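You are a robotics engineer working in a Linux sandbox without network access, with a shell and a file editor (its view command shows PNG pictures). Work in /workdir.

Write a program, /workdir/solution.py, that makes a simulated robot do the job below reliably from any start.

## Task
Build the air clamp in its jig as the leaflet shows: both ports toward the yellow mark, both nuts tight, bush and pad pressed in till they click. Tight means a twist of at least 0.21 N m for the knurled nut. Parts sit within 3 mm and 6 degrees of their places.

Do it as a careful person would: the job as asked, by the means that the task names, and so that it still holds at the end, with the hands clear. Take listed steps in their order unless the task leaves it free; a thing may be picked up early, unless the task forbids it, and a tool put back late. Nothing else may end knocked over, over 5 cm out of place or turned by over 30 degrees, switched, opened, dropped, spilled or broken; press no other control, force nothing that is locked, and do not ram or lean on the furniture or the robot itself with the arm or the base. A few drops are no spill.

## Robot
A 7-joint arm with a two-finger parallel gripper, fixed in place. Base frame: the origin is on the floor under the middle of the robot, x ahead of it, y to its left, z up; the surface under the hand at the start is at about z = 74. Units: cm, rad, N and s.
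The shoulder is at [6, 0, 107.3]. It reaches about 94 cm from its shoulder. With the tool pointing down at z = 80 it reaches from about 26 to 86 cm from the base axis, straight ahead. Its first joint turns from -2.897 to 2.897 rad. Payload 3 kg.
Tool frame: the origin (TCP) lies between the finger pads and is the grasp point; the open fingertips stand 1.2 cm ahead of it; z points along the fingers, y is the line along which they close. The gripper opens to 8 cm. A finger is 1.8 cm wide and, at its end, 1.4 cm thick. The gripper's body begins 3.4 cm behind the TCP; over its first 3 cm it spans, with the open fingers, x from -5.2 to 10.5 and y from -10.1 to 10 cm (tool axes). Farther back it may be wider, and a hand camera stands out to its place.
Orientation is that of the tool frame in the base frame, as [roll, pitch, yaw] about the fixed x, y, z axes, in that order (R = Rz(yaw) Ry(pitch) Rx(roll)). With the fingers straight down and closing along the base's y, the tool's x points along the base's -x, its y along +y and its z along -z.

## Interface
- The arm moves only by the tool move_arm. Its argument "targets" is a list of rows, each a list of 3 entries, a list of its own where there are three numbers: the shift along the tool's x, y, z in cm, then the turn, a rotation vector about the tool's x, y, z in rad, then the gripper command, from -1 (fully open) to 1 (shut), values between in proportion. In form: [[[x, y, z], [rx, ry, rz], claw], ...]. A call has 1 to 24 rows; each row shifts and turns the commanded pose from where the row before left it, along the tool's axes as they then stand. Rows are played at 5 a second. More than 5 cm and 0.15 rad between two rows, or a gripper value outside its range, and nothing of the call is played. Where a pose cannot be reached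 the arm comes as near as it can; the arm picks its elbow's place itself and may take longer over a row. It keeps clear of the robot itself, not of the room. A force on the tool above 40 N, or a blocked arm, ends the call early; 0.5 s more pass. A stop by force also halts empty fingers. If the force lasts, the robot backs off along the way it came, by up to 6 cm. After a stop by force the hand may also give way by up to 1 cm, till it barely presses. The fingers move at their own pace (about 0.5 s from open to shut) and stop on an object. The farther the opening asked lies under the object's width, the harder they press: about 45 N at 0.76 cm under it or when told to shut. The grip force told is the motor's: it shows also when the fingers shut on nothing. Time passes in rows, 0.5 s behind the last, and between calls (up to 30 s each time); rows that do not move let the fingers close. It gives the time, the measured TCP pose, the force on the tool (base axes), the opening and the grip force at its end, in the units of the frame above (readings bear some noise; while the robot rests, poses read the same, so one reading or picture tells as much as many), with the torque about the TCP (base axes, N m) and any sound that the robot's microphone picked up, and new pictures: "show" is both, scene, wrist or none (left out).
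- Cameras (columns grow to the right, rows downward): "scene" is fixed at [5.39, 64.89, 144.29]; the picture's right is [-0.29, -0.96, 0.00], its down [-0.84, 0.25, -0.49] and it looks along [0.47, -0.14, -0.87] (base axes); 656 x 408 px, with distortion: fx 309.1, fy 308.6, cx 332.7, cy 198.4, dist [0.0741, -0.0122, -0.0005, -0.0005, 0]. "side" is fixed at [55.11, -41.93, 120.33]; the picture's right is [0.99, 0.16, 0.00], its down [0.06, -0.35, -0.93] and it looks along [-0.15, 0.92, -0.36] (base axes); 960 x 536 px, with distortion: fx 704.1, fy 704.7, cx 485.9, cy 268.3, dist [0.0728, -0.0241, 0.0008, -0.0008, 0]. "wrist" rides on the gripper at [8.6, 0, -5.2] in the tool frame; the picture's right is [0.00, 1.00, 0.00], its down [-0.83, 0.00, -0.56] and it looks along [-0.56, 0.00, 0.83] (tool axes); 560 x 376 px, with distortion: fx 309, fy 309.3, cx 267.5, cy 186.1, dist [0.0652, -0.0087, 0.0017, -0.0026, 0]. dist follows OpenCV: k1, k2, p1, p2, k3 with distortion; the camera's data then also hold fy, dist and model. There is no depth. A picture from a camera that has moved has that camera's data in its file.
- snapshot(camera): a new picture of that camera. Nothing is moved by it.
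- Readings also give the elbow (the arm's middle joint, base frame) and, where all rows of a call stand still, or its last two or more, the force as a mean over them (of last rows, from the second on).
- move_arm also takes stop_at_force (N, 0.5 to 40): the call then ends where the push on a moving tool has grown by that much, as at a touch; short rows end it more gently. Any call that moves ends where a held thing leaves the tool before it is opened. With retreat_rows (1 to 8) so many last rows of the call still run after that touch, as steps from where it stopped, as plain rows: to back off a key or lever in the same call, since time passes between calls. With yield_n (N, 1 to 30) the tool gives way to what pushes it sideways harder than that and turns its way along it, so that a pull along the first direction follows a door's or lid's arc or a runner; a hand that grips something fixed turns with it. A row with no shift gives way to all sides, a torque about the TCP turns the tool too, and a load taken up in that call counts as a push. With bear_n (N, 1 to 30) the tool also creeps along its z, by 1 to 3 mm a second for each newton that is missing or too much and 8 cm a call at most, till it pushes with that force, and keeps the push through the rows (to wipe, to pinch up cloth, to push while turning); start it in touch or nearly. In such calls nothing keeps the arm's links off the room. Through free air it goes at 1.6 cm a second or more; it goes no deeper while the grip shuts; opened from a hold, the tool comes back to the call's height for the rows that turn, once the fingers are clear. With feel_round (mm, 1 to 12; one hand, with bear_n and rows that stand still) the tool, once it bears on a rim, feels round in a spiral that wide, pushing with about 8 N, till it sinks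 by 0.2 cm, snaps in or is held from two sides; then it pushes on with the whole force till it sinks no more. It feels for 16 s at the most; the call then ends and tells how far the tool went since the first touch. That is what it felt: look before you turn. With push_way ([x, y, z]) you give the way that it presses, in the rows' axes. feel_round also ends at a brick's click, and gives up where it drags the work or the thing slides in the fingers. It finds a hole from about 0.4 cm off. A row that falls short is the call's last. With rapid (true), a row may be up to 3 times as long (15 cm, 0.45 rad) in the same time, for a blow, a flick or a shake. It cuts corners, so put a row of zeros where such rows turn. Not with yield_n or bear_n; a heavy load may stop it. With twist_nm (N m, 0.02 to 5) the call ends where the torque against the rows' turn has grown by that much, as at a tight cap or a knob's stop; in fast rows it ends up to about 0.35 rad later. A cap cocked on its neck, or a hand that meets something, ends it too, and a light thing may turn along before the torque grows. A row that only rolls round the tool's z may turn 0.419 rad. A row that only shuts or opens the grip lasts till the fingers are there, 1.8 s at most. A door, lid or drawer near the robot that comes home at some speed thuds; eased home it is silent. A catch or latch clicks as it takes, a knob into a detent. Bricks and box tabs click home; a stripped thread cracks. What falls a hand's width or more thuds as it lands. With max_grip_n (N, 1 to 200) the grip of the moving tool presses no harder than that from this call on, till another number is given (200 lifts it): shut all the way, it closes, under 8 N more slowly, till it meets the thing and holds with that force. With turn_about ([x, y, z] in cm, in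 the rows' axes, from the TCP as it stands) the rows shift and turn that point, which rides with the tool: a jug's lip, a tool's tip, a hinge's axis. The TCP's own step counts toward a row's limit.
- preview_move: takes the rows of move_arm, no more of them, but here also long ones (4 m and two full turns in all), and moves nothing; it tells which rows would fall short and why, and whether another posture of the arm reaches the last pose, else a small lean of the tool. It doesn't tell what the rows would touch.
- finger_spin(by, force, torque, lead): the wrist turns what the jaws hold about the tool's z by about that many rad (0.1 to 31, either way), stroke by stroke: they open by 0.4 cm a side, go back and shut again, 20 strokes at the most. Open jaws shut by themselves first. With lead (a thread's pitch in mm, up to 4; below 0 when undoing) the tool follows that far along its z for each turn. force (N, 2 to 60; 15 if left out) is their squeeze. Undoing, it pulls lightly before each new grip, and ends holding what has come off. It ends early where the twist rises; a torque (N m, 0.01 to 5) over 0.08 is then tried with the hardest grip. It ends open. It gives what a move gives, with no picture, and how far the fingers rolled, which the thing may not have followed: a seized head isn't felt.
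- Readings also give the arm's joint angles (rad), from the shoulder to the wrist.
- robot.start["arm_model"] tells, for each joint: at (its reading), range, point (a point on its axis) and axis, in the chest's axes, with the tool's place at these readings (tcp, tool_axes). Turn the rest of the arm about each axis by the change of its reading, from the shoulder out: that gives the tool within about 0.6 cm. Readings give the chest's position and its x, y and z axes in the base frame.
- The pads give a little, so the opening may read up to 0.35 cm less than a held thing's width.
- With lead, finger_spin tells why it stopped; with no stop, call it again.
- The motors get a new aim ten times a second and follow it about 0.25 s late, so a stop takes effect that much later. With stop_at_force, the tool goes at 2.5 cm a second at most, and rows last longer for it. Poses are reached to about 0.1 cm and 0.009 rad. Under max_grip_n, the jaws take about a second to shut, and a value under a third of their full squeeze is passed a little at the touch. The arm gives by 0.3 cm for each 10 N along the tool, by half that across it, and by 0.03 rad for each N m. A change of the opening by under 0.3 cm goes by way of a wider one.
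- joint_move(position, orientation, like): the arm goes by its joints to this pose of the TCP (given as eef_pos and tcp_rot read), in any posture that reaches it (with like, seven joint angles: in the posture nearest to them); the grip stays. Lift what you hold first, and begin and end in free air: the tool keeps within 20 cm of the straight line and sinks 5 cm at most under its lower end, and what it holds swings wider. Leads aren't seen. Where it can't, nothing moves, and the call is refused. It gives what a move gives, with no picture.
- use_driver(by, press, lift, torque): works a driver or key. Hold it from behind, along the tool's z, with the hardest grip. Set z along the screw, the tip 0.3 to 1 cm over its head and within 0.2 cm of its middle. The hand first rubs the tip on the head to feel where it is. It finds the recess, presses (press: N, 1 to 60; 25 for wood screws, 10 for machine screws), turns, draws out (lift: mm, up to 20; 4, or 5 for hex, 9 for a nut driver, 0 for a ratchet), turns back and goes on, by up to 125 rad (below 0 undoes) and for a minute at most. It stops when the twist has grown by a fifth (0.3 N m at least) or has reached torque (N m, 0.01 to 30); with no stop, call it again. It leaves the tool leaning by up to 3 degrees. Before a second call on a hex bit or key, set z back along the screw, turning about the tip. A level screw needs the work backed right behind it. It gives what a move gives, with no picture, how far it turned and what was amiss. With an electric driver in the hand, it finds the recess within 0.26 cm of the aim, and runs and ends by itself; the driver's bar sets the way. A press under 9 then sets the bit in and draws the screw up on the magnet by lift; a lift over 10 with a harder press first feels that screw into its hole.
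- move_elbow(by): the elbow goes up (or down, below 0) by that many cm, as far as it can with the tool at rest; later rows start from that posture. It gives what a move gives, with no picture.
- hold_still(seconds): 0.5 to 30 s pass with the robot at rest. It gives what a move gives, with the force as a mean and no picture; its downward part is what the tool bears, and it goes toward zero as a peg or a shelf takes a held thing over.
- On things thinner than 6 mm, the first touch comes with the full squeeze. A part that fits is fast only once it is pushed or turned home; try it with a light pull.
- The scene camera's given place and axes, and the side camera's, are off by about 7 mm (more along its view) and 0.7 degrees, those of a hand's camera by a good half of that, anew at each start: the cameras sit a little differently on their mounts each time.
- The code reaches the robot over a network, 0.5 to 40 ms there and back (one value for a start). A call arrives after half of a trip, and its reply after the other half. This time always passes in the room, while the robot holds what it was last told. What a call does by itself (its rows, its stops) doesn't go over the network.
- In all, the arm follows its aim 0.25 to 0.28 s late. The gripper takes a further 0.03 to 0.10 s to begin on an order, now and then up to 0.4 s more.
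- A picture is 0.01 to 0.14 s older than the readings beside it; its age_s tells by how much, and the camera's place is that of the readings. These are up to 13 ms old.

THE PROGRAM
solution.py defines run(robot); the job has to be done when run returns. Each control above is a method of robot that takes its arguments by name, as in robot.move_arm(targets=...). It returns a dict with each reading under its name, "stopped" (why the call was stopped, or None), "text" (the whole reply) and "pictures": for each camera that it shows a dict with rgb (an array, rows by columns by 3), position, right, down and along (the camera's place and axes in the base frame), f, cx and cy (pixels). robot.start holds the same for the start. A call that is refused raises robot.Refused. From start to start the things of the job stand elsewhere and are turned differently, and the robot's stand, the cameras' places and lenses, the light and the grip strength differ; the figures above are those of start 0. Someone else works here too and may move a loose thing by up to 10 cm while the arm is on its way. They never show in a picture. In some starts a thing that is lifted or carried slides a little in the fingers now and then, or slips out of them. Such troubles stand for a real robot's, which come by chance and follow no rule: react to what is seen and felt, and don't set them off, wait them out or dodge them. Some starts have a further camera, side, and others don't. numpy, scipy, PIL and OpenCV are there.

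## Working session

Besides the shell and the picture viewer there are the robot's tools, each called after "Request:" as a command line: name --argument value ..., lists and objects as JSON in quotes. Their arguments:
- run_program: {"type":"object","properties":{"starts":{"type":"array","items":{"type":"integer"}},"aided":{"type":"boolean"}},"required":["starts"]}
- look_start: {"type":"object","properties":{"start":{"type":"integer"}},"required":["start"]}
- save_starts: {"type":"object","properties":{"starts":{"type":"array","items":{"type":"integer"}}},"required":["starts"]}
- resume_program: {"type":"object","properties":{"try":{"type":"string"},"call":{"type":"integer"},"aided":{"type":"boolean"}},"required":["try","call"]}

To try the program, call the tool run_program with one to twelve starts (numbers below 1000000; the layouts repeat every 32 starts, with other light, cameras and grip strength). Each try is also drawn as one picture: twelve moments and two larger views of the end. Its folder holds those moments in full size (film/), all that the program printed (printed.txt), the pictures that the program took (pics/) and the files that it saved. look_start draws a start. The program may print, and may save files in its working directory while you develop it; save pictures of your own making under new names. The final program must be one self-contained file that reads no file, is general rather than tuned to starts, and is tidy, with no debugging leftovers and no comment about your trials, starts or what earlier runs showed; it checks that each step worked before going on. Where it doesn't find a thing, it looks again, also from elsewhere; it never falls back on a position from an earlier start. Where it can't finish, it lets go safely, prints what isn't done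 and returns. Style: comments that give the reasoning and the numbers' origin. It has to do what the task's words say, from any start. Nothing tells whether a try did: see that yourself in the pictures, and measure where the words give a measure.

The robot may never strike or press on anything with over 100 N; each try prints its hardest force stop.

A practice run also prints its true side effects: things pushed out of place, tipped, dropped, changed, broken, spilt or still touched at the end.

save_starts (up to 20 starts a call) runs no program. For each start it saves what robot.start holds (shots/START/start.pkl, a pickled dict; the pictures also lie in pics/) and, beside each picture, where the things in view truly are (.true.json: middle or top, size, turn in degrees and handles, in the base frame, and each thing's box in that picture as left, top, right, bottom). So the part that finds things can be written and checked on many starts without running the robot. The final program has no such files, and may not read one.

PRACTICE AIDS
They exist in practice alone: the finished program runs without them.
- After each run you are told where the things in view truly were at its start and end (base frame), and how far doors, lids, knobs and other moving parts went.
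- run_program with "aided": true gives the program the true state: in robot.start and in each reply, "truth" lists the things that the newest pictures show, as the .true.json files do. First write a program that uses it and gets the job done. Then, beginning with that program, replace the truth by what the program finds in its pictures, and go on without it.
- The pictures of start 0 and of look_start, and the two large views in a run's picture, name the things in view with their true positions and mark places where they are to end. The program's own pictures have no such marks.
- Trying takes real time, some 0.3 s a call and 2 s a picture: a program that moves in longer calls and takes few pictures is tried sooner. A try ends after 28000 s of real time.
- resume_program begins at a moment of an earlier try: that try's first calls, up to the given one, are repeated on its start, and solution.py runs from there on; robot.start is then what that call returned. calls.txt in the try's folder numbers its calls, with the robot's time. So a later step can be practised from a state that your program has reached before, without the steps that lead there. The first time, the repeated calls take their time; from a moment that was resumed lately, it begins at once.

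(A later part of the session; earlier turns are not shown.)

Request:
run_program --starts '[86,87,88,89,90,91,92,93]'

```text
start 86: the program ran to its end; ended at 1136 s after 562 calls; force stops 0; side effects: none; picture: runs/036_start86/film.png
truly, at the start (base frame, cm): rear end block middle [12.0, 48.9, 80.6], turned -146.0 degrees; buffer ring middle [27.1, 56.4, 74.4], turned 108.0 degrees; cylinder barrel middle [27.8, 66.8, 78.0], turned 78.0 degrees; piston rod middle [35.4, 54.3, 80.3], turned 9.0 degrees; stroke spacer middle [59.3, 39.3, 75.0], turned 50.0 degrees; buffer ring middle [49.2, 21.2, 74.4], turned -101.0 degrees; front end block middle [77.2, 36.5, 75.3], turned 61.0 degrees; flat washer middle [49.6, 52.2, 76.0], turned -57.0 degrees; flat washer middle [52.0, 48.5, 76.0], turned -57.0 degrees; rod bush middle [26.1, 47.1, 75.1], turned 92.0 degrees; pressure pad middle [27.9, 38.0, 75.0], turned -68.0 degrees; knurled nut middle [54.7, 35.7, 74.9], turned -72.0 degrees; knurled nut middle [29.2, 22.9, 74.9], turned -170.0 degrees
truly, at the end (base frame, cm): rear end block middle [42.2, 41.4, 81.6], turned -45.0 degrees; buffer ring middle [42.8, 42.0, 82.4], turned 83.0 degrees; cylinder barrel middle [42.8, 42.0, 81.0], turned 51.0 degrees; piston rod middle [42.8, 42.0, 84.7], turned 7.0 degrees; stroke spacer middle [42.8, 42.0, 81.0], turned 65.0 degrees; buffer ring middle [42.8, 42.0, 78.0], turned -99.0 degrees; front end block middle [42.2, 41.4, 85.7], turned -46.0 degrees; flat washer middle [39.7, 45.1, 87.2], turned -43.0 degrees; flat washer middle [45.8, 38.9, 87.2], turned -157.0 degrees; rod bush middle [42.8, 42.0, 86.8], turned 67.0 degrees; pressure pad middle [42.8, 42.0, 91.0], turned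 -41.0 degrees; knurled nut middle [45.9, 38.9, 88.3], turned 19.0 degrees; knurled nut middle [39.7, 45.1, 88.3], turned -123.0 degrees; washer holder middle [50.8, 50.4, 75.2], turned -57.0 degrees; leaflet middle [62.4, 64.4, 87.3], turned -49.0 degrees

start 87: the program ran to its end; ended at 982 s after 479 calls; force stops 0; side effects: none; picture: runs/036_start87/film.png
truly, at the start (base frame, cm): rear end block middle [36.5, 59.1, 80.6], turned -7.0 degrees; buffer ring middle [64.2, 25.8, 74.4], turned -46.0 degrees; cylinder barrel middle [47.6, 53.6, 78.0], turned -108.0 degrees; piston rod middle [38.4, 45.3, 80.3], turned -84.0 degrees; stroke spacer middle [36.0, 33.1, 75.0], turned 77.0 degrees; buffer ring middle [43.3, 30.1, 74.4], turned -154.0 degrees; front end block middle [69.6, 18.3, 75.3], turned -32.0 degrees; flat washer middle [69.6, 44.2, 76.0], turned -40.0 degrees; flat washer middle [73.0, 41.4, 76.0], turned -40.0 degrees; rod bush middle [52.0, 28.8, 75.1], turned -10.0 degrees; pressure pad middle [54.6, 20.2, 75.0], turned 140.0 degrees; knurled nut middle [72.9, 26.5, 74.9], turned -54.0 degrees; knurled nut middle [66.9, 32.0, 74.9], turned -24.0 degrees
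truly, at the end (base frame, cm): rear end block middle [56.3, 41.4, 81.6], turned -45.0 degrees; buffer ring middle [56.9, 42.1, 82.4], turned -73.0 degrees; cylinder barrel middle [56.9, 42.1, 81.0], turned -113.0 degrees; piston rod middle [56.9, 42.1, 84.7], turned -104.0 degrees; stroke spacer middle [56.8, 42.1, 81.0], turned 60.0 degrees; buffer ring middle [56.8, 42.1, 78.0], turned -122.0 degrees; front end block middle [56.3, 41.5, 85.7], turned -45.0 degrees; flat washer middle [53.8, 45.2, 87.2], turned -125.0 degrees; flat washer middle [60.0, 38.9, 87.2], turned 4.0 degrees; rod bush middle [56.9, 42.1, 86.8], turned -6.0 degrees; pressure pad middle [56.9, 42.1, 91.0], turned 155.0 degrees; knurled nut middle [53.8, 45.2, 88.3], turned 31.0 degrees; knurled nut middle [60.0, 38.9, 88.3], turned 62.0 degrees; washer holder middle [71.3, 42.8, 75.2], turned -40.0 degrees; leaflet middle [68.9, 66.0, 87.3], turned -43.0 degrees

start 88: the program ran to its end; ended at 1085 s after 526 calls; force stops 0; side effects: none; picture: runs/036_start88/film.png
truly, at the start (base frame, cm): rear end block middle [29.1, 60.7, 80.6], turned 33.0 degrees; buffer ring middle [44.5, 65.0, 74.4], turned -25.0 degrees; cylinder barrel middle [13.3, 50.3, 78.0], turned 80.0 degrees; piston rod middle [28.4, 44.0, 80.3], turned -40.0 degrees; stroke spacer middle [64.9, 51.0, 75.0], turned -154.0 degrees; buffer ring middle [39.8, 35.6, 74.4], turned -28.0 degrees; front end block middle [65.4, 30.7, 75.3], turned 79.0 degrees; flat washer middle [48.2, 57.3, 76.0], turned -53.0 degrees; flat washer middle [50.9, 53.8, 76.0], turned -53.0 degrees; rod bush middle [42.5, 27.2, 75.1], turned -12.0 degrees; pressure pad middle [49.0, 31.2, 75.0], turned 113.0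 degrees; knurled nut middle [57.4, 56.1, 74.9], turned -66.0 degrees; knurled nut middle [49.8, 23.1, 74.9], turned -102.0 degrees
truly, at the end (base frame, cm): rear end block middle [45.7, 45.0, 81.6], turned -45.0 degrees; buffer ring middle [46.2, 45.6, 82.4], turned -73.0 degrees; cylinder barrel middle [46.3, 45.6, 81.0], turned 40.0 degrees; piston rod middle [46.3, 45.6, 84.7], turned -55.0 degrees; stroke spacer middle [46.3, 45.6, 81.0], turned -131.0 degrees; buffer ring middle [46.3, 45.6, 78.0], turned -4.0 degrees; front end block middle [45.7, 45.0, 85.7], turned -45.0 degrees; flat washer middle [43.2, 48.7, 87.2], turned -53.0 degrees; flat washer middle [49.4, 42.6, 87.2], turned -176.0 degrees; rod bush middle [46.3, 45.6, 86.8], turned -5.0 degrees; pressure pad middle [46.3, 45.6, 91.0], turned 116.0 degrees; knurled nut middle [49.4, 42.5, 88.3], turned -3.0 degrees; knurled nut middle [43.2, 48.7, 88.3], turned 1.0 degrees; washer holder middle [49.6, 55.5, 75.2], turned -53.0 degrees; leaflet middle [67.1, 70.3, 87.3], turned -45.0 degrees
second ring: stopped on the way: stopped in row 7: the held thing left the tool; the commanded pose is now the measured one.

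start 89: the program ran to its end; ended at 1154 s after 580 calls; force stops 0; side effects: none; picture: runs/036_start89/film.png
truly, at the start (base frame, cm): rear end block middle [48.3, 53.3, 80.6], turned 140.0 degrees; buffer ring middle [57.1, 58.0, 74.4], turned 101.0 degrees; cylinder barrel middle [38.9, 33.0, 78.0], turned -24.0 degrees; piston rod middle [39.8, 48.8, 80.3], turned 178.0 degrees; stroke spacer middle [83.0, 11.4, 75.0], turned -114.0 degrees; buffer ring middle [45.5, 23.2, 74.4], turned 170.0 degrees; front end block middle [88.4, 26.6, 75.3], turned 41.0 degrees; flat washer middle [67.7, 45.8, 76.0], turned -35.0 degrees; flat washer middle [71.3, 43.3, 76.0], turned -35.0 degrees; rod bush middle [61.6, 47.9, 75.1], turned -125.0 degrees; pressure pad middle [52.2, 22.7, 75.0], turned -128.0 degrees; knurled nut middle [84.6, 35.9, 74.9], turned -167.0 degrees; knurled nut middle [77.6, 28.7, 74.9], turned -32.0 degrees; washer holder middle [69.5, 44.6, 75.2], turned -35.0 degrees
truly, at the end (base frame, cm): rear end block middle [63.4, 34.3, 81.6], turned -45.0 degrees; buffer ring middle [64.0, 34.9, 82.4], turned 99.0 degrees; cylinder barrel middle [64.0, 34.9, 81.0], turned -29.0 degrees; piston rod middle [64.0, 34.9, 84.7], turned 153.0 degrees; stroke spacer middle [64.0, 34.9, 81.0], turned -93.0 degrees; buffer ring middle [64.0, 34.9, 78.0], turned 173.0 degrees; front end block middle [63.4, 34.3, 85.7], turned -45.0 degrees; flat washer middle [67.1, 31.8, 87.2], turned 19.0 degrees; flat washer middle [60.9, 38.0, 87.2], turned -140.0 degrees; rod bush middle [64.0, 34.9, 86.8], turned -107.0 degrees; pressure pad middle [64.0, 34.9, 91.0], turned -122.0 degrees; knurled nut middle [60.9, 38.0, 88.3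], turned 158.0 degrees; knurled nut middle [67.1, 31.8, 88.3], turned 37.0 degrees; washer holder middle [69.5, 44.6, 75.2], turned -35.0 degrees; leaflet middle [89.6, 53.0, 87.3], turned -42.0 degrees

start 90: the program ran to its end; ended at 1086 s after 504 calls; force stops 0; side effects: none; picture: runs/036_start90/film.png
truly, at the start (base frame, cm): rear end block middle [35.7, 68.3, 80.6], turned -171.0 degrees; buffer ring middle [55.1, 28.7, 74.4], turned 21.0 degrees; cylinder barrel middle [32.5, 37.5, 78.0], turned -172.0 degrees; piston rod middle [19.1, 49.0, 80.3], turned -12.0 degrees; stroke spacer middle [39.1, 54.6, 75.0], turned -82.0 degrees; buffer ring middle [47.4, 20.8, 74.4], turned 69.0 degrees; front end block middle [68.3, 26.2, 75.3], turned 39.0 degrees; flat washer middle [48.3, 55.7, 76.0], turned -40.0 degrees; flat washer middle [51.7, 52.8, 76.0], turned -40.0 degrees; rod bush middle [43.0, 35.5, 75.1], turned 76.0 degrees; pressure pad middle [44.1, 25.1, 75.0], turned 46.0 degrees; knurled nut middle [75.3, 19.9, 74.9], turned 28.0 degrees; knurled nut middle [52.0, 13.7, 74.9], turned 24.0 degrees
truly, at the end (base frame, cm): rear end block middle [49.2, 41.4, 81.6], turned -45.0 degrees; buffer ring middle [49.9, 42.0, 82.4], turned 21.0 degrees; cylinder barrel middle [49.9, 42.0, 81.0], turned 176.0 degrees; piston rod middle [49.9, 42.0, 84.7], turned -46.0 degrees; stroke spacer middle [49.9, 42.0, 81.0], turned -98.0 degrees; buffer ring middle [49.9, 42.0, 78.0], turned -88.0 degrees; front end block middle [49.3, 41.4, 85.7], turned -45.0 degrees; flat washer middle [46.8, 45.1, 87.2], turned -54.0 degrees; flat washer middle [53.0, 39.0, 87.2], turned 26.0 degrees; rod bush middle [49.9, 42.0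, 86.8], turned 132.0 degrees; pressure pad middle [49.9, 42.0, 91.0], turned 60.0 degrees; knurled nut middle [53.0, 38.9, 88.3], turned 132.0 degrees; knurled nut middle [46.7, 45.1, 88.3], turned 112.0 degrees; washer holder middle [50.0, 54.3, 75.2], turned -40.0 degrees; leaflet middle [74.6, 53.7, 87.3], turned -42.0 degrees

start 91: the program ran to its end; ended at 1358 s after 664 calls; force stops 0; side effects: none; picture: runs/036_start91/film.png
truly, at the start (base frame, cm): rear end block middle [43.8, 69.0, 80.6], turned -136.0 degrees; buffer ring middle [53.6, 27.1, 74.4], turned -75.0 degrees; cylinder barrel middle [47.2, 54.5, 78.0], turned 124.0 degrees; piston rod middle [39.6, 39.6, 80.3], turned -50.0 degrees; stroke spacer middle [67.6, 33.4, 75.0], turned -52.0 degrees; buffer ring middle [33.0, 56.8, 74.4], turned -86.0 degrees; front end block middle [79.9, 30.7, 75.3], turned 38.0 degrees; flat washer middle [67.7, 46.5, 76.0], turned -63.0 degrees; flat washer middle [69.7, 42.5, 76.0], turned -63.0 degrees; rod bush middle [64.7, 54.3, 75.1], turned -137.0 degrees; pressure pad middle [33.3, 37.3, 75.0], turned 63.0 degrees; knurled nut middle [46.1, 24.8, 74.9], turned 25.0 degrees; knurled nut middle [66.1, 27.3, 74.9], turned -156.0 degrees; washer holder middle [68.7, 44.5, 75.2], turned -63.0 degrees
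truly, at the end (base frame, cm): rear end block middle [56.3, 41.5, 81.6], turned -45.0 degrees; buffer ring middle [56.9, 42.0, 82.4], turned -71.0 degrees; cylinder barrel middle [56.9, 42.0, 81.0], turned 124.0 degrees; piston rod middle [56.9, 42.0, 84.7], turned -70.0 degrees; stroke spacer middle [56.9, 42.0, 81.0], turned -85.0 degrees; buffer ring middle [56.9, 42.0, 78.0], turned -72.0 degrees; front end block middle [56.3, 41.5, 85.7], turned -46.0 degrees; flat washer middle [60.0, 38.9, 87.2], turned -37.0 degrees; flat washer middle [53.9, 45.2, 87.2], turned -108.0 degrees; rod bush middle [56.9, 42.0, 86.8], turned -62.0 degrees; pressure pad middle [56.9, 42.0, 91.0], turned 48.0 degrees; knurled nut middle [53.9, 45.2, 88.3], turned 85.0 degrees; knurled nut middle [60.0, 38.9, 88.3], turned -39.0 degrees; washer holder middle [68.7, 44.5, 75.2], turned -63.0 degrees; leaflet middle [75.2, 63.8, 87.3], turned -47.0 degrees
rear block: the rear block does not go in.
rear block: the rear block does not go in.
rear block: the rear block slipped out.

start 92: the program ran to its end; ended at 1109 s after 528 calls; force stops 0; side effects: none; picture: runs/036_start92/film.png
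truly, at the start (base frame, cm): rear end block middle [40.8, 71.1, 80.6], turned 71.0 degrees; buffer ring middle [45.3, 24.4, 74.4], turned 26.0 degrees; cylinder barrel middle [24.7, 48.1, 78.0], turned 138.0 degrees; piston rod middle [53.0, 67.2, 80.3], turned 97.0 degrees; stroke spacer middle [36.6, 48.0, 75.0], turned 91.0 degrees; buffer ring middle [25.6, 59.7, 74.4], turned -20.0 degrees; front end block middle [69.0, 30.6, 75.3], turned -150.0 degrees; flat washer middle [57.4, 60.3, 76.0], turned -48.0 degrees; flat washer middle [60.4, 57.0, 76.0], turned -48.0 degrees; rod bush middle [57.3, 35.8, 75.1], turned -63.0 degrees; pressure pad middle [41.3, 29.8, 75.0], turned 72.0 degrees; knurled nut middle [43.5, 39.3, 74.9], turned 154.0 degrees; knurled nut middle [33.0, 38.1, 74.9], turned 166.0 degrees
truly, at the end (base frame, cm): rear end block middle [49.3, 48.5, 81.6], turned -45.0 degrees; buffer ring middle [49.9, 49.1, 78.0], turned -158.0 degrees; cylinder barrel middle [49.9, 49.1, 81.0], turned 105.0 degrees; piston rod middle [49.9, 49.0, 84.7], turned 105.0 degrees; stroke spacer middle [49.9, 49.0, 81.0], turned 126.0 degrees; buffer ring middle [49.9, 49.0, 82.4], turned -46.0 degrees; front end block middle [49.3, 48.5, 85.7], turned -46.0 degrees; flat washer middle [53.0, 46.0, 87.2], turned 25.0 degrees; flat washer middle [46.8, 52.2, 87.2], turned -25.0 degrees; rod bush middle [49.9, 49.1, 86.8], turned -49.0 degrees; pressure pad middle [49.9, 49.0, 91.0], turned 76.0 degrees; knurled nut middle [53.0, 46.0, 88.3], turned -113.0 degrees; knurled nut middle [46.8, 52.2, 88.3], turned -131.0 degrees; washer holder middle [58.9, 58.7, 75.2], turned -48.0 degrees; leaflet middle [74.9, 66.3, 87.3], turned -47.0 degrees
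barrel: the barrel is not where it was.

start 93: the program ran to its end; ended at 1029 s after 484 calls; force stops 0; side effects: none; picture: runs/036_start93/film.png
truly, at the start (base frame, cm): rear end block middle [39.0, 63.0, 80.6], turned -57.0 degrees; buffer ring middle [50.4, 29.8, 74.4], turned 77.0 degrees; cylinder barrel middle [20.9, 47.5, 78.0], turned -162.0 degrees; piston rod middle [41.3, 29.3, 80.3], turned 8.0 degrees; stroke spacer middle [33.4, 32.2, 75.0], turned 175.0 degrees; buffer ring middle [51.1, 60.6, 74.4], turned 144.0 degrees; front end block middle [68.2, 39.4, 75.3], turned -40.0 degrees; flat washer middle [55.5, 56.1, 76.0], turned -47.0 degrees; flat washer middle [58.5, 52.9, 76.0], turned -47.0 degrees; rod bush middle [57.0, 8.2, 75.1], turned 107.0 degrees; pressure pad middle [63.6, 16.8, 75.0], turned -103.0 degrees; knurled nut middle [61.3, 28.5, 74.9], turned 109.0 degrees; knurled nut middle [79.5, 36.5, 74.9], turned -42.0 degrees; washer holder middle [57.0, 54.5, 75.2], turned -47.0 degrees
truly, at the end (base frame, cm): rear end block middle [49.3, 41.5, 81.6], turned -45.0 degrees; buffer ring middle [49.9, 42.1, 78.0], turned 91.0 degrees; cylinder barrel middle [49.9, 42.1, 81.0], turned 166.0 degrees; piston rod middle [49.9, 42.0, 84.7], turned 13.0 degrees; stroke spacer middle [50.0, 42.1, 81.0], turned 168.0 degrees; buffer ring middle [50.0, 42.1, 82.4], turned 168.0 degrees; front end block middle [49.3, 41.5, 85.7], turned -45.0 degrees; flat washer middle [46.8, 45.2, 87.2], turned -40.0 degrees; flat washer middle [53.0, 39.0, 87.2], turned -39.0 degrees; rod bush middle [49.9, 42.1, 86.8], turned 141.0 degrees; pressure pad middle [49.9, 42.0, 91.0], turned -78.0 degrees; knurled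 nut middle [46.8, 45.2, 88.3], turned 176.0 degrees; knurled nut middle [53.0, 39.0, 88.3], turned 62.0 degrees; washer holder middle [57.0, 54.5, 75.2], turned -47.0 degrees; leaflet middle [65.9, 66.3, 87.3], turned -43.0 degrees
```

```bash
cd /workdir; ls; cat mk.sh; cat tmp/chk.sh; wc -l src/*; tmp/chk.sh 036
```

```text
mk.sh
pics
runs
shots
solution.py
src
start0
tmp
#!/bin/sh
# mk.sh [python line for the dev part]
cd /workdir && cat src/[a-g]_*.py > tmp/final.py && cat tmp/final.py src/z_dev.py | python3 -c "
import sys; print(sys.stdin.read().replace('#DEV#', sys.argv[1] if len(sys.argv) > 1 else ''), end='')" "$@" > solution.py && python3 -c "import solution" && python3 -m pyflakes tmp/final.py 2>/dev/null; true
#!/bin/sh
for d in /workdir/runs/$1*/; do echo == $(basename $d) $(tail -1 $d/log.txt)
grep -n "leant\|hardest\|pop\|thud\|crack\|^!! \(pick\|line_up\|lower\|let_go\|set_down\|press\|run_down\|tighten\|confirm\|search\|wrench\)\|Traceback\|joint_move\|out of reach, [^:]*: row [0-9]* (" $d/log.txt | sed 's/F\[[^]]*\]//; s/aim\[.*//; s/  */ /g' | cut -c1-${W:-150} | head -${N:-12}
echo sounds $(grep -o "heard: [a-z, ]*" $d/log.txt | sed 's/heard: //; s/ aim//' | tr '\n' ' ')
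python3 - $d <<'P'
import sys,re
L=open(sys.argv[1]+'/log.txt').read().split('\n'); out=[]; mz=None
for l in L:
    if l.startswith('> wrench'): tq=l.split()[-1]
    m=re.search(r'twist_nm.* Mz(-?[\d.]+)',l)
    if m: mz=m.group(1)
    if l.startswith('< wrench'): out.append('%s:%s(%s)'%(tq[1:],l.split()[-1],mz))
print('wrench',' '.join(out))
P
done
   339 src/a_geometry.py
   493 src/b_vision.py
   195 src/c_arm.py
   137 src/d_room.py
   164 src/e_plan.py
   476 src/f_job.py
   315 src/g_build.py
   234 src/z_dev.py
  2353 total
== 036_start86 cpu 67 calls 562 views 133
sounds snap snap
wrench .15:inf(0.00) .15:inf(0.05) .15:inf(0.06) .15:inf(0.07) .15:0.51(0.04) .15:inf(0.03) .15:0.03(0.02) .15:inf(0.07) .15:0.01(-0.09) .15:0.41(-0.07) .30:0.03(0.01) .30:1.13(-0.09) .30:0.02(0.03) .30:0.14(-0.06)
== 036_start87 cpu 55 calls 479 views 114
116: #54 t150 joint_move 0 -> -1.77 -15.98 109.09 h1.48 Mz-0.01 op 3.40 
sounds snap snap
wrench .15:inf(-0.05) .15:inf(0.05) .15:inf(-0.01) .15:inf(-0.01) .15:inf(-0.02) .15:inf(0.00) .15:0.6(-0.10) .15:0.8(-0.08) .30:0.04(-0.13) .30:0.38(-0.13) .30:0.02(-0.06) .30:0.03(-0.11)
== 036_start88 cpu 67 calls 526 views 126
108: #53 t148 joint_move 0 -> 0.55 -10.92 108.99 h1.63 Mz-0.03 op 3.45 
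252: #118 t288 move_arm 8 -> -2.21 2.32 95.75 op 0.00 heard: thud | stopped in row 7: the held thing left the tool; the commanded pose is now the meas
253:!! line_up stopped on the way: stopped in row 7: the held thing left the tool; the commanded pose is now the measured one
sounds thud snap snap
wrench .15:inf(-0.05) .15:inf(0.01) .15:inf(0.01) .15:inf(-0.01) .15:inf(0.04) .15:0.45(-0.03) .15:inf(0.07) .15:0.02(-0.06) .15:1.05(-0.02) .15:0.0(-0.12) .30:0.94(0.05) .30:0.02(-0.23) .30:0.03(-0.10) .30:0.02(0.07)
== 036_start89 cpu 60 calls 580 views 128
146: #67 t187 joint_move 0 -> -4.25 -17.18 108.98 h1.33 Mz0.02 op 3.41 
sounds snap snap
wrench .15:inf(-0.03) .15:inf(0.01) .15:inf(0.07) .15:inf(-0.01) .15:0.14(-0.05) .15:inf(0.05) .15:0.0(-0.06) .15:0.32(0.02) .30:0.29(-0.15) .30:0.45(0.03) .30:0.32(-0.10) .30:0.34(-0.13) .30:0.03(-0.16) .30:0.03(-0.12)
== 036_start90 cpu 63 calls 504 views 111
102: #46 t155 joint_move 0 -> -0.39 -10.79 108.99 h1.55 Mz0.00 op 3.45 
sounds snap snap
wrench .15:inf(-0.03) .15:inf(0.05) .15:inf(0.01) .15:inf(0.01) .15:inf(-0.03) .15:inf(0.00) .15:inf(-0.01) .15:inf(-0.01) .15:inf(0.02) .15:inf(-0.02) .15:0.97(-0.07) .15:0.62(-0.13) .30:inf(0.26) .30:0.73(-0.07) .30:0.11(0.06) .30:0.24(-0.11) .30:0.1(0.05) .30:0.27(-0.04) .22:0.09(-0.05) .22:0.26(-0.09)
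== 036_start91 cpu 66 calls 664 views 153
346:!! pick the rear block slipped out
448: #217 t467 joint_move 0 -> -1.43 -15.97 108.99 h1.48 Mz0.03 op 3.36 
sounds snap snap
wrench .15:inf(0.07) .15:inf(-0.01) .15:inf(0.01) .15:inf(-0.01) .15:inf(0.07) .15:inf(0.00) .15:0.81(0.02) .15:inf(0.04) .15:0.02(-0.02) .15:inf(0.10) .15:0.02(-0.11) .15:0.28(-0.06) .30:0.04(-0.07) .30:1.1(-0.06) .30:0.05(-0.04) .30:0.1(-0.15)
== 036_start92 cpu 70 calls 528 views 122
105: #50 t144 joint_move 0 -> 0.92 -15.87 109.00 h1.62 Mz-0.02 op 3.36 
112:!! pick the barrel is not where it was
sounds snap snap
wrench .15:inf(-0.01) .15:inf(-0.02) .15:inf(0.02) .15:inf(0.05) .15:inf(0.05) .15:inf(-0.01) .15:inf(0.03) .15:inf(0.02) .15:0.16(-0.12) .15:0.51(-0.10) .30:0.15(-0.05) .30:0.36(-0.05) .30:0.17(0.04) .30:0.35(0.11) .30:0.16(0.01) .30:0.38(0.01) .22:0.14(0.00) .22:0.36(-0.14)
== 036_start93 cpu 60 calls 484 views 120
126: #57 t169 joint_move 0 -> -0.28 -10.76 109.02 h1.55 Mz-0.02 op 3.42 
sounds snap snap
wrench .15:inf(0.03) .15:inf(-0.03) .15:inf(0.02) .15:inf(0.03) .15:inf(0.01) .15:inf(0.02) .15:0.69(-0.01) .15:inf(0.08) .15:0.01(-0.08) .15:0.63(-0.07) .30:0.01(-0.15) .30:0.35(-0.22) .30:0.03(-0.09) .30:0.05(-0.11)
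```

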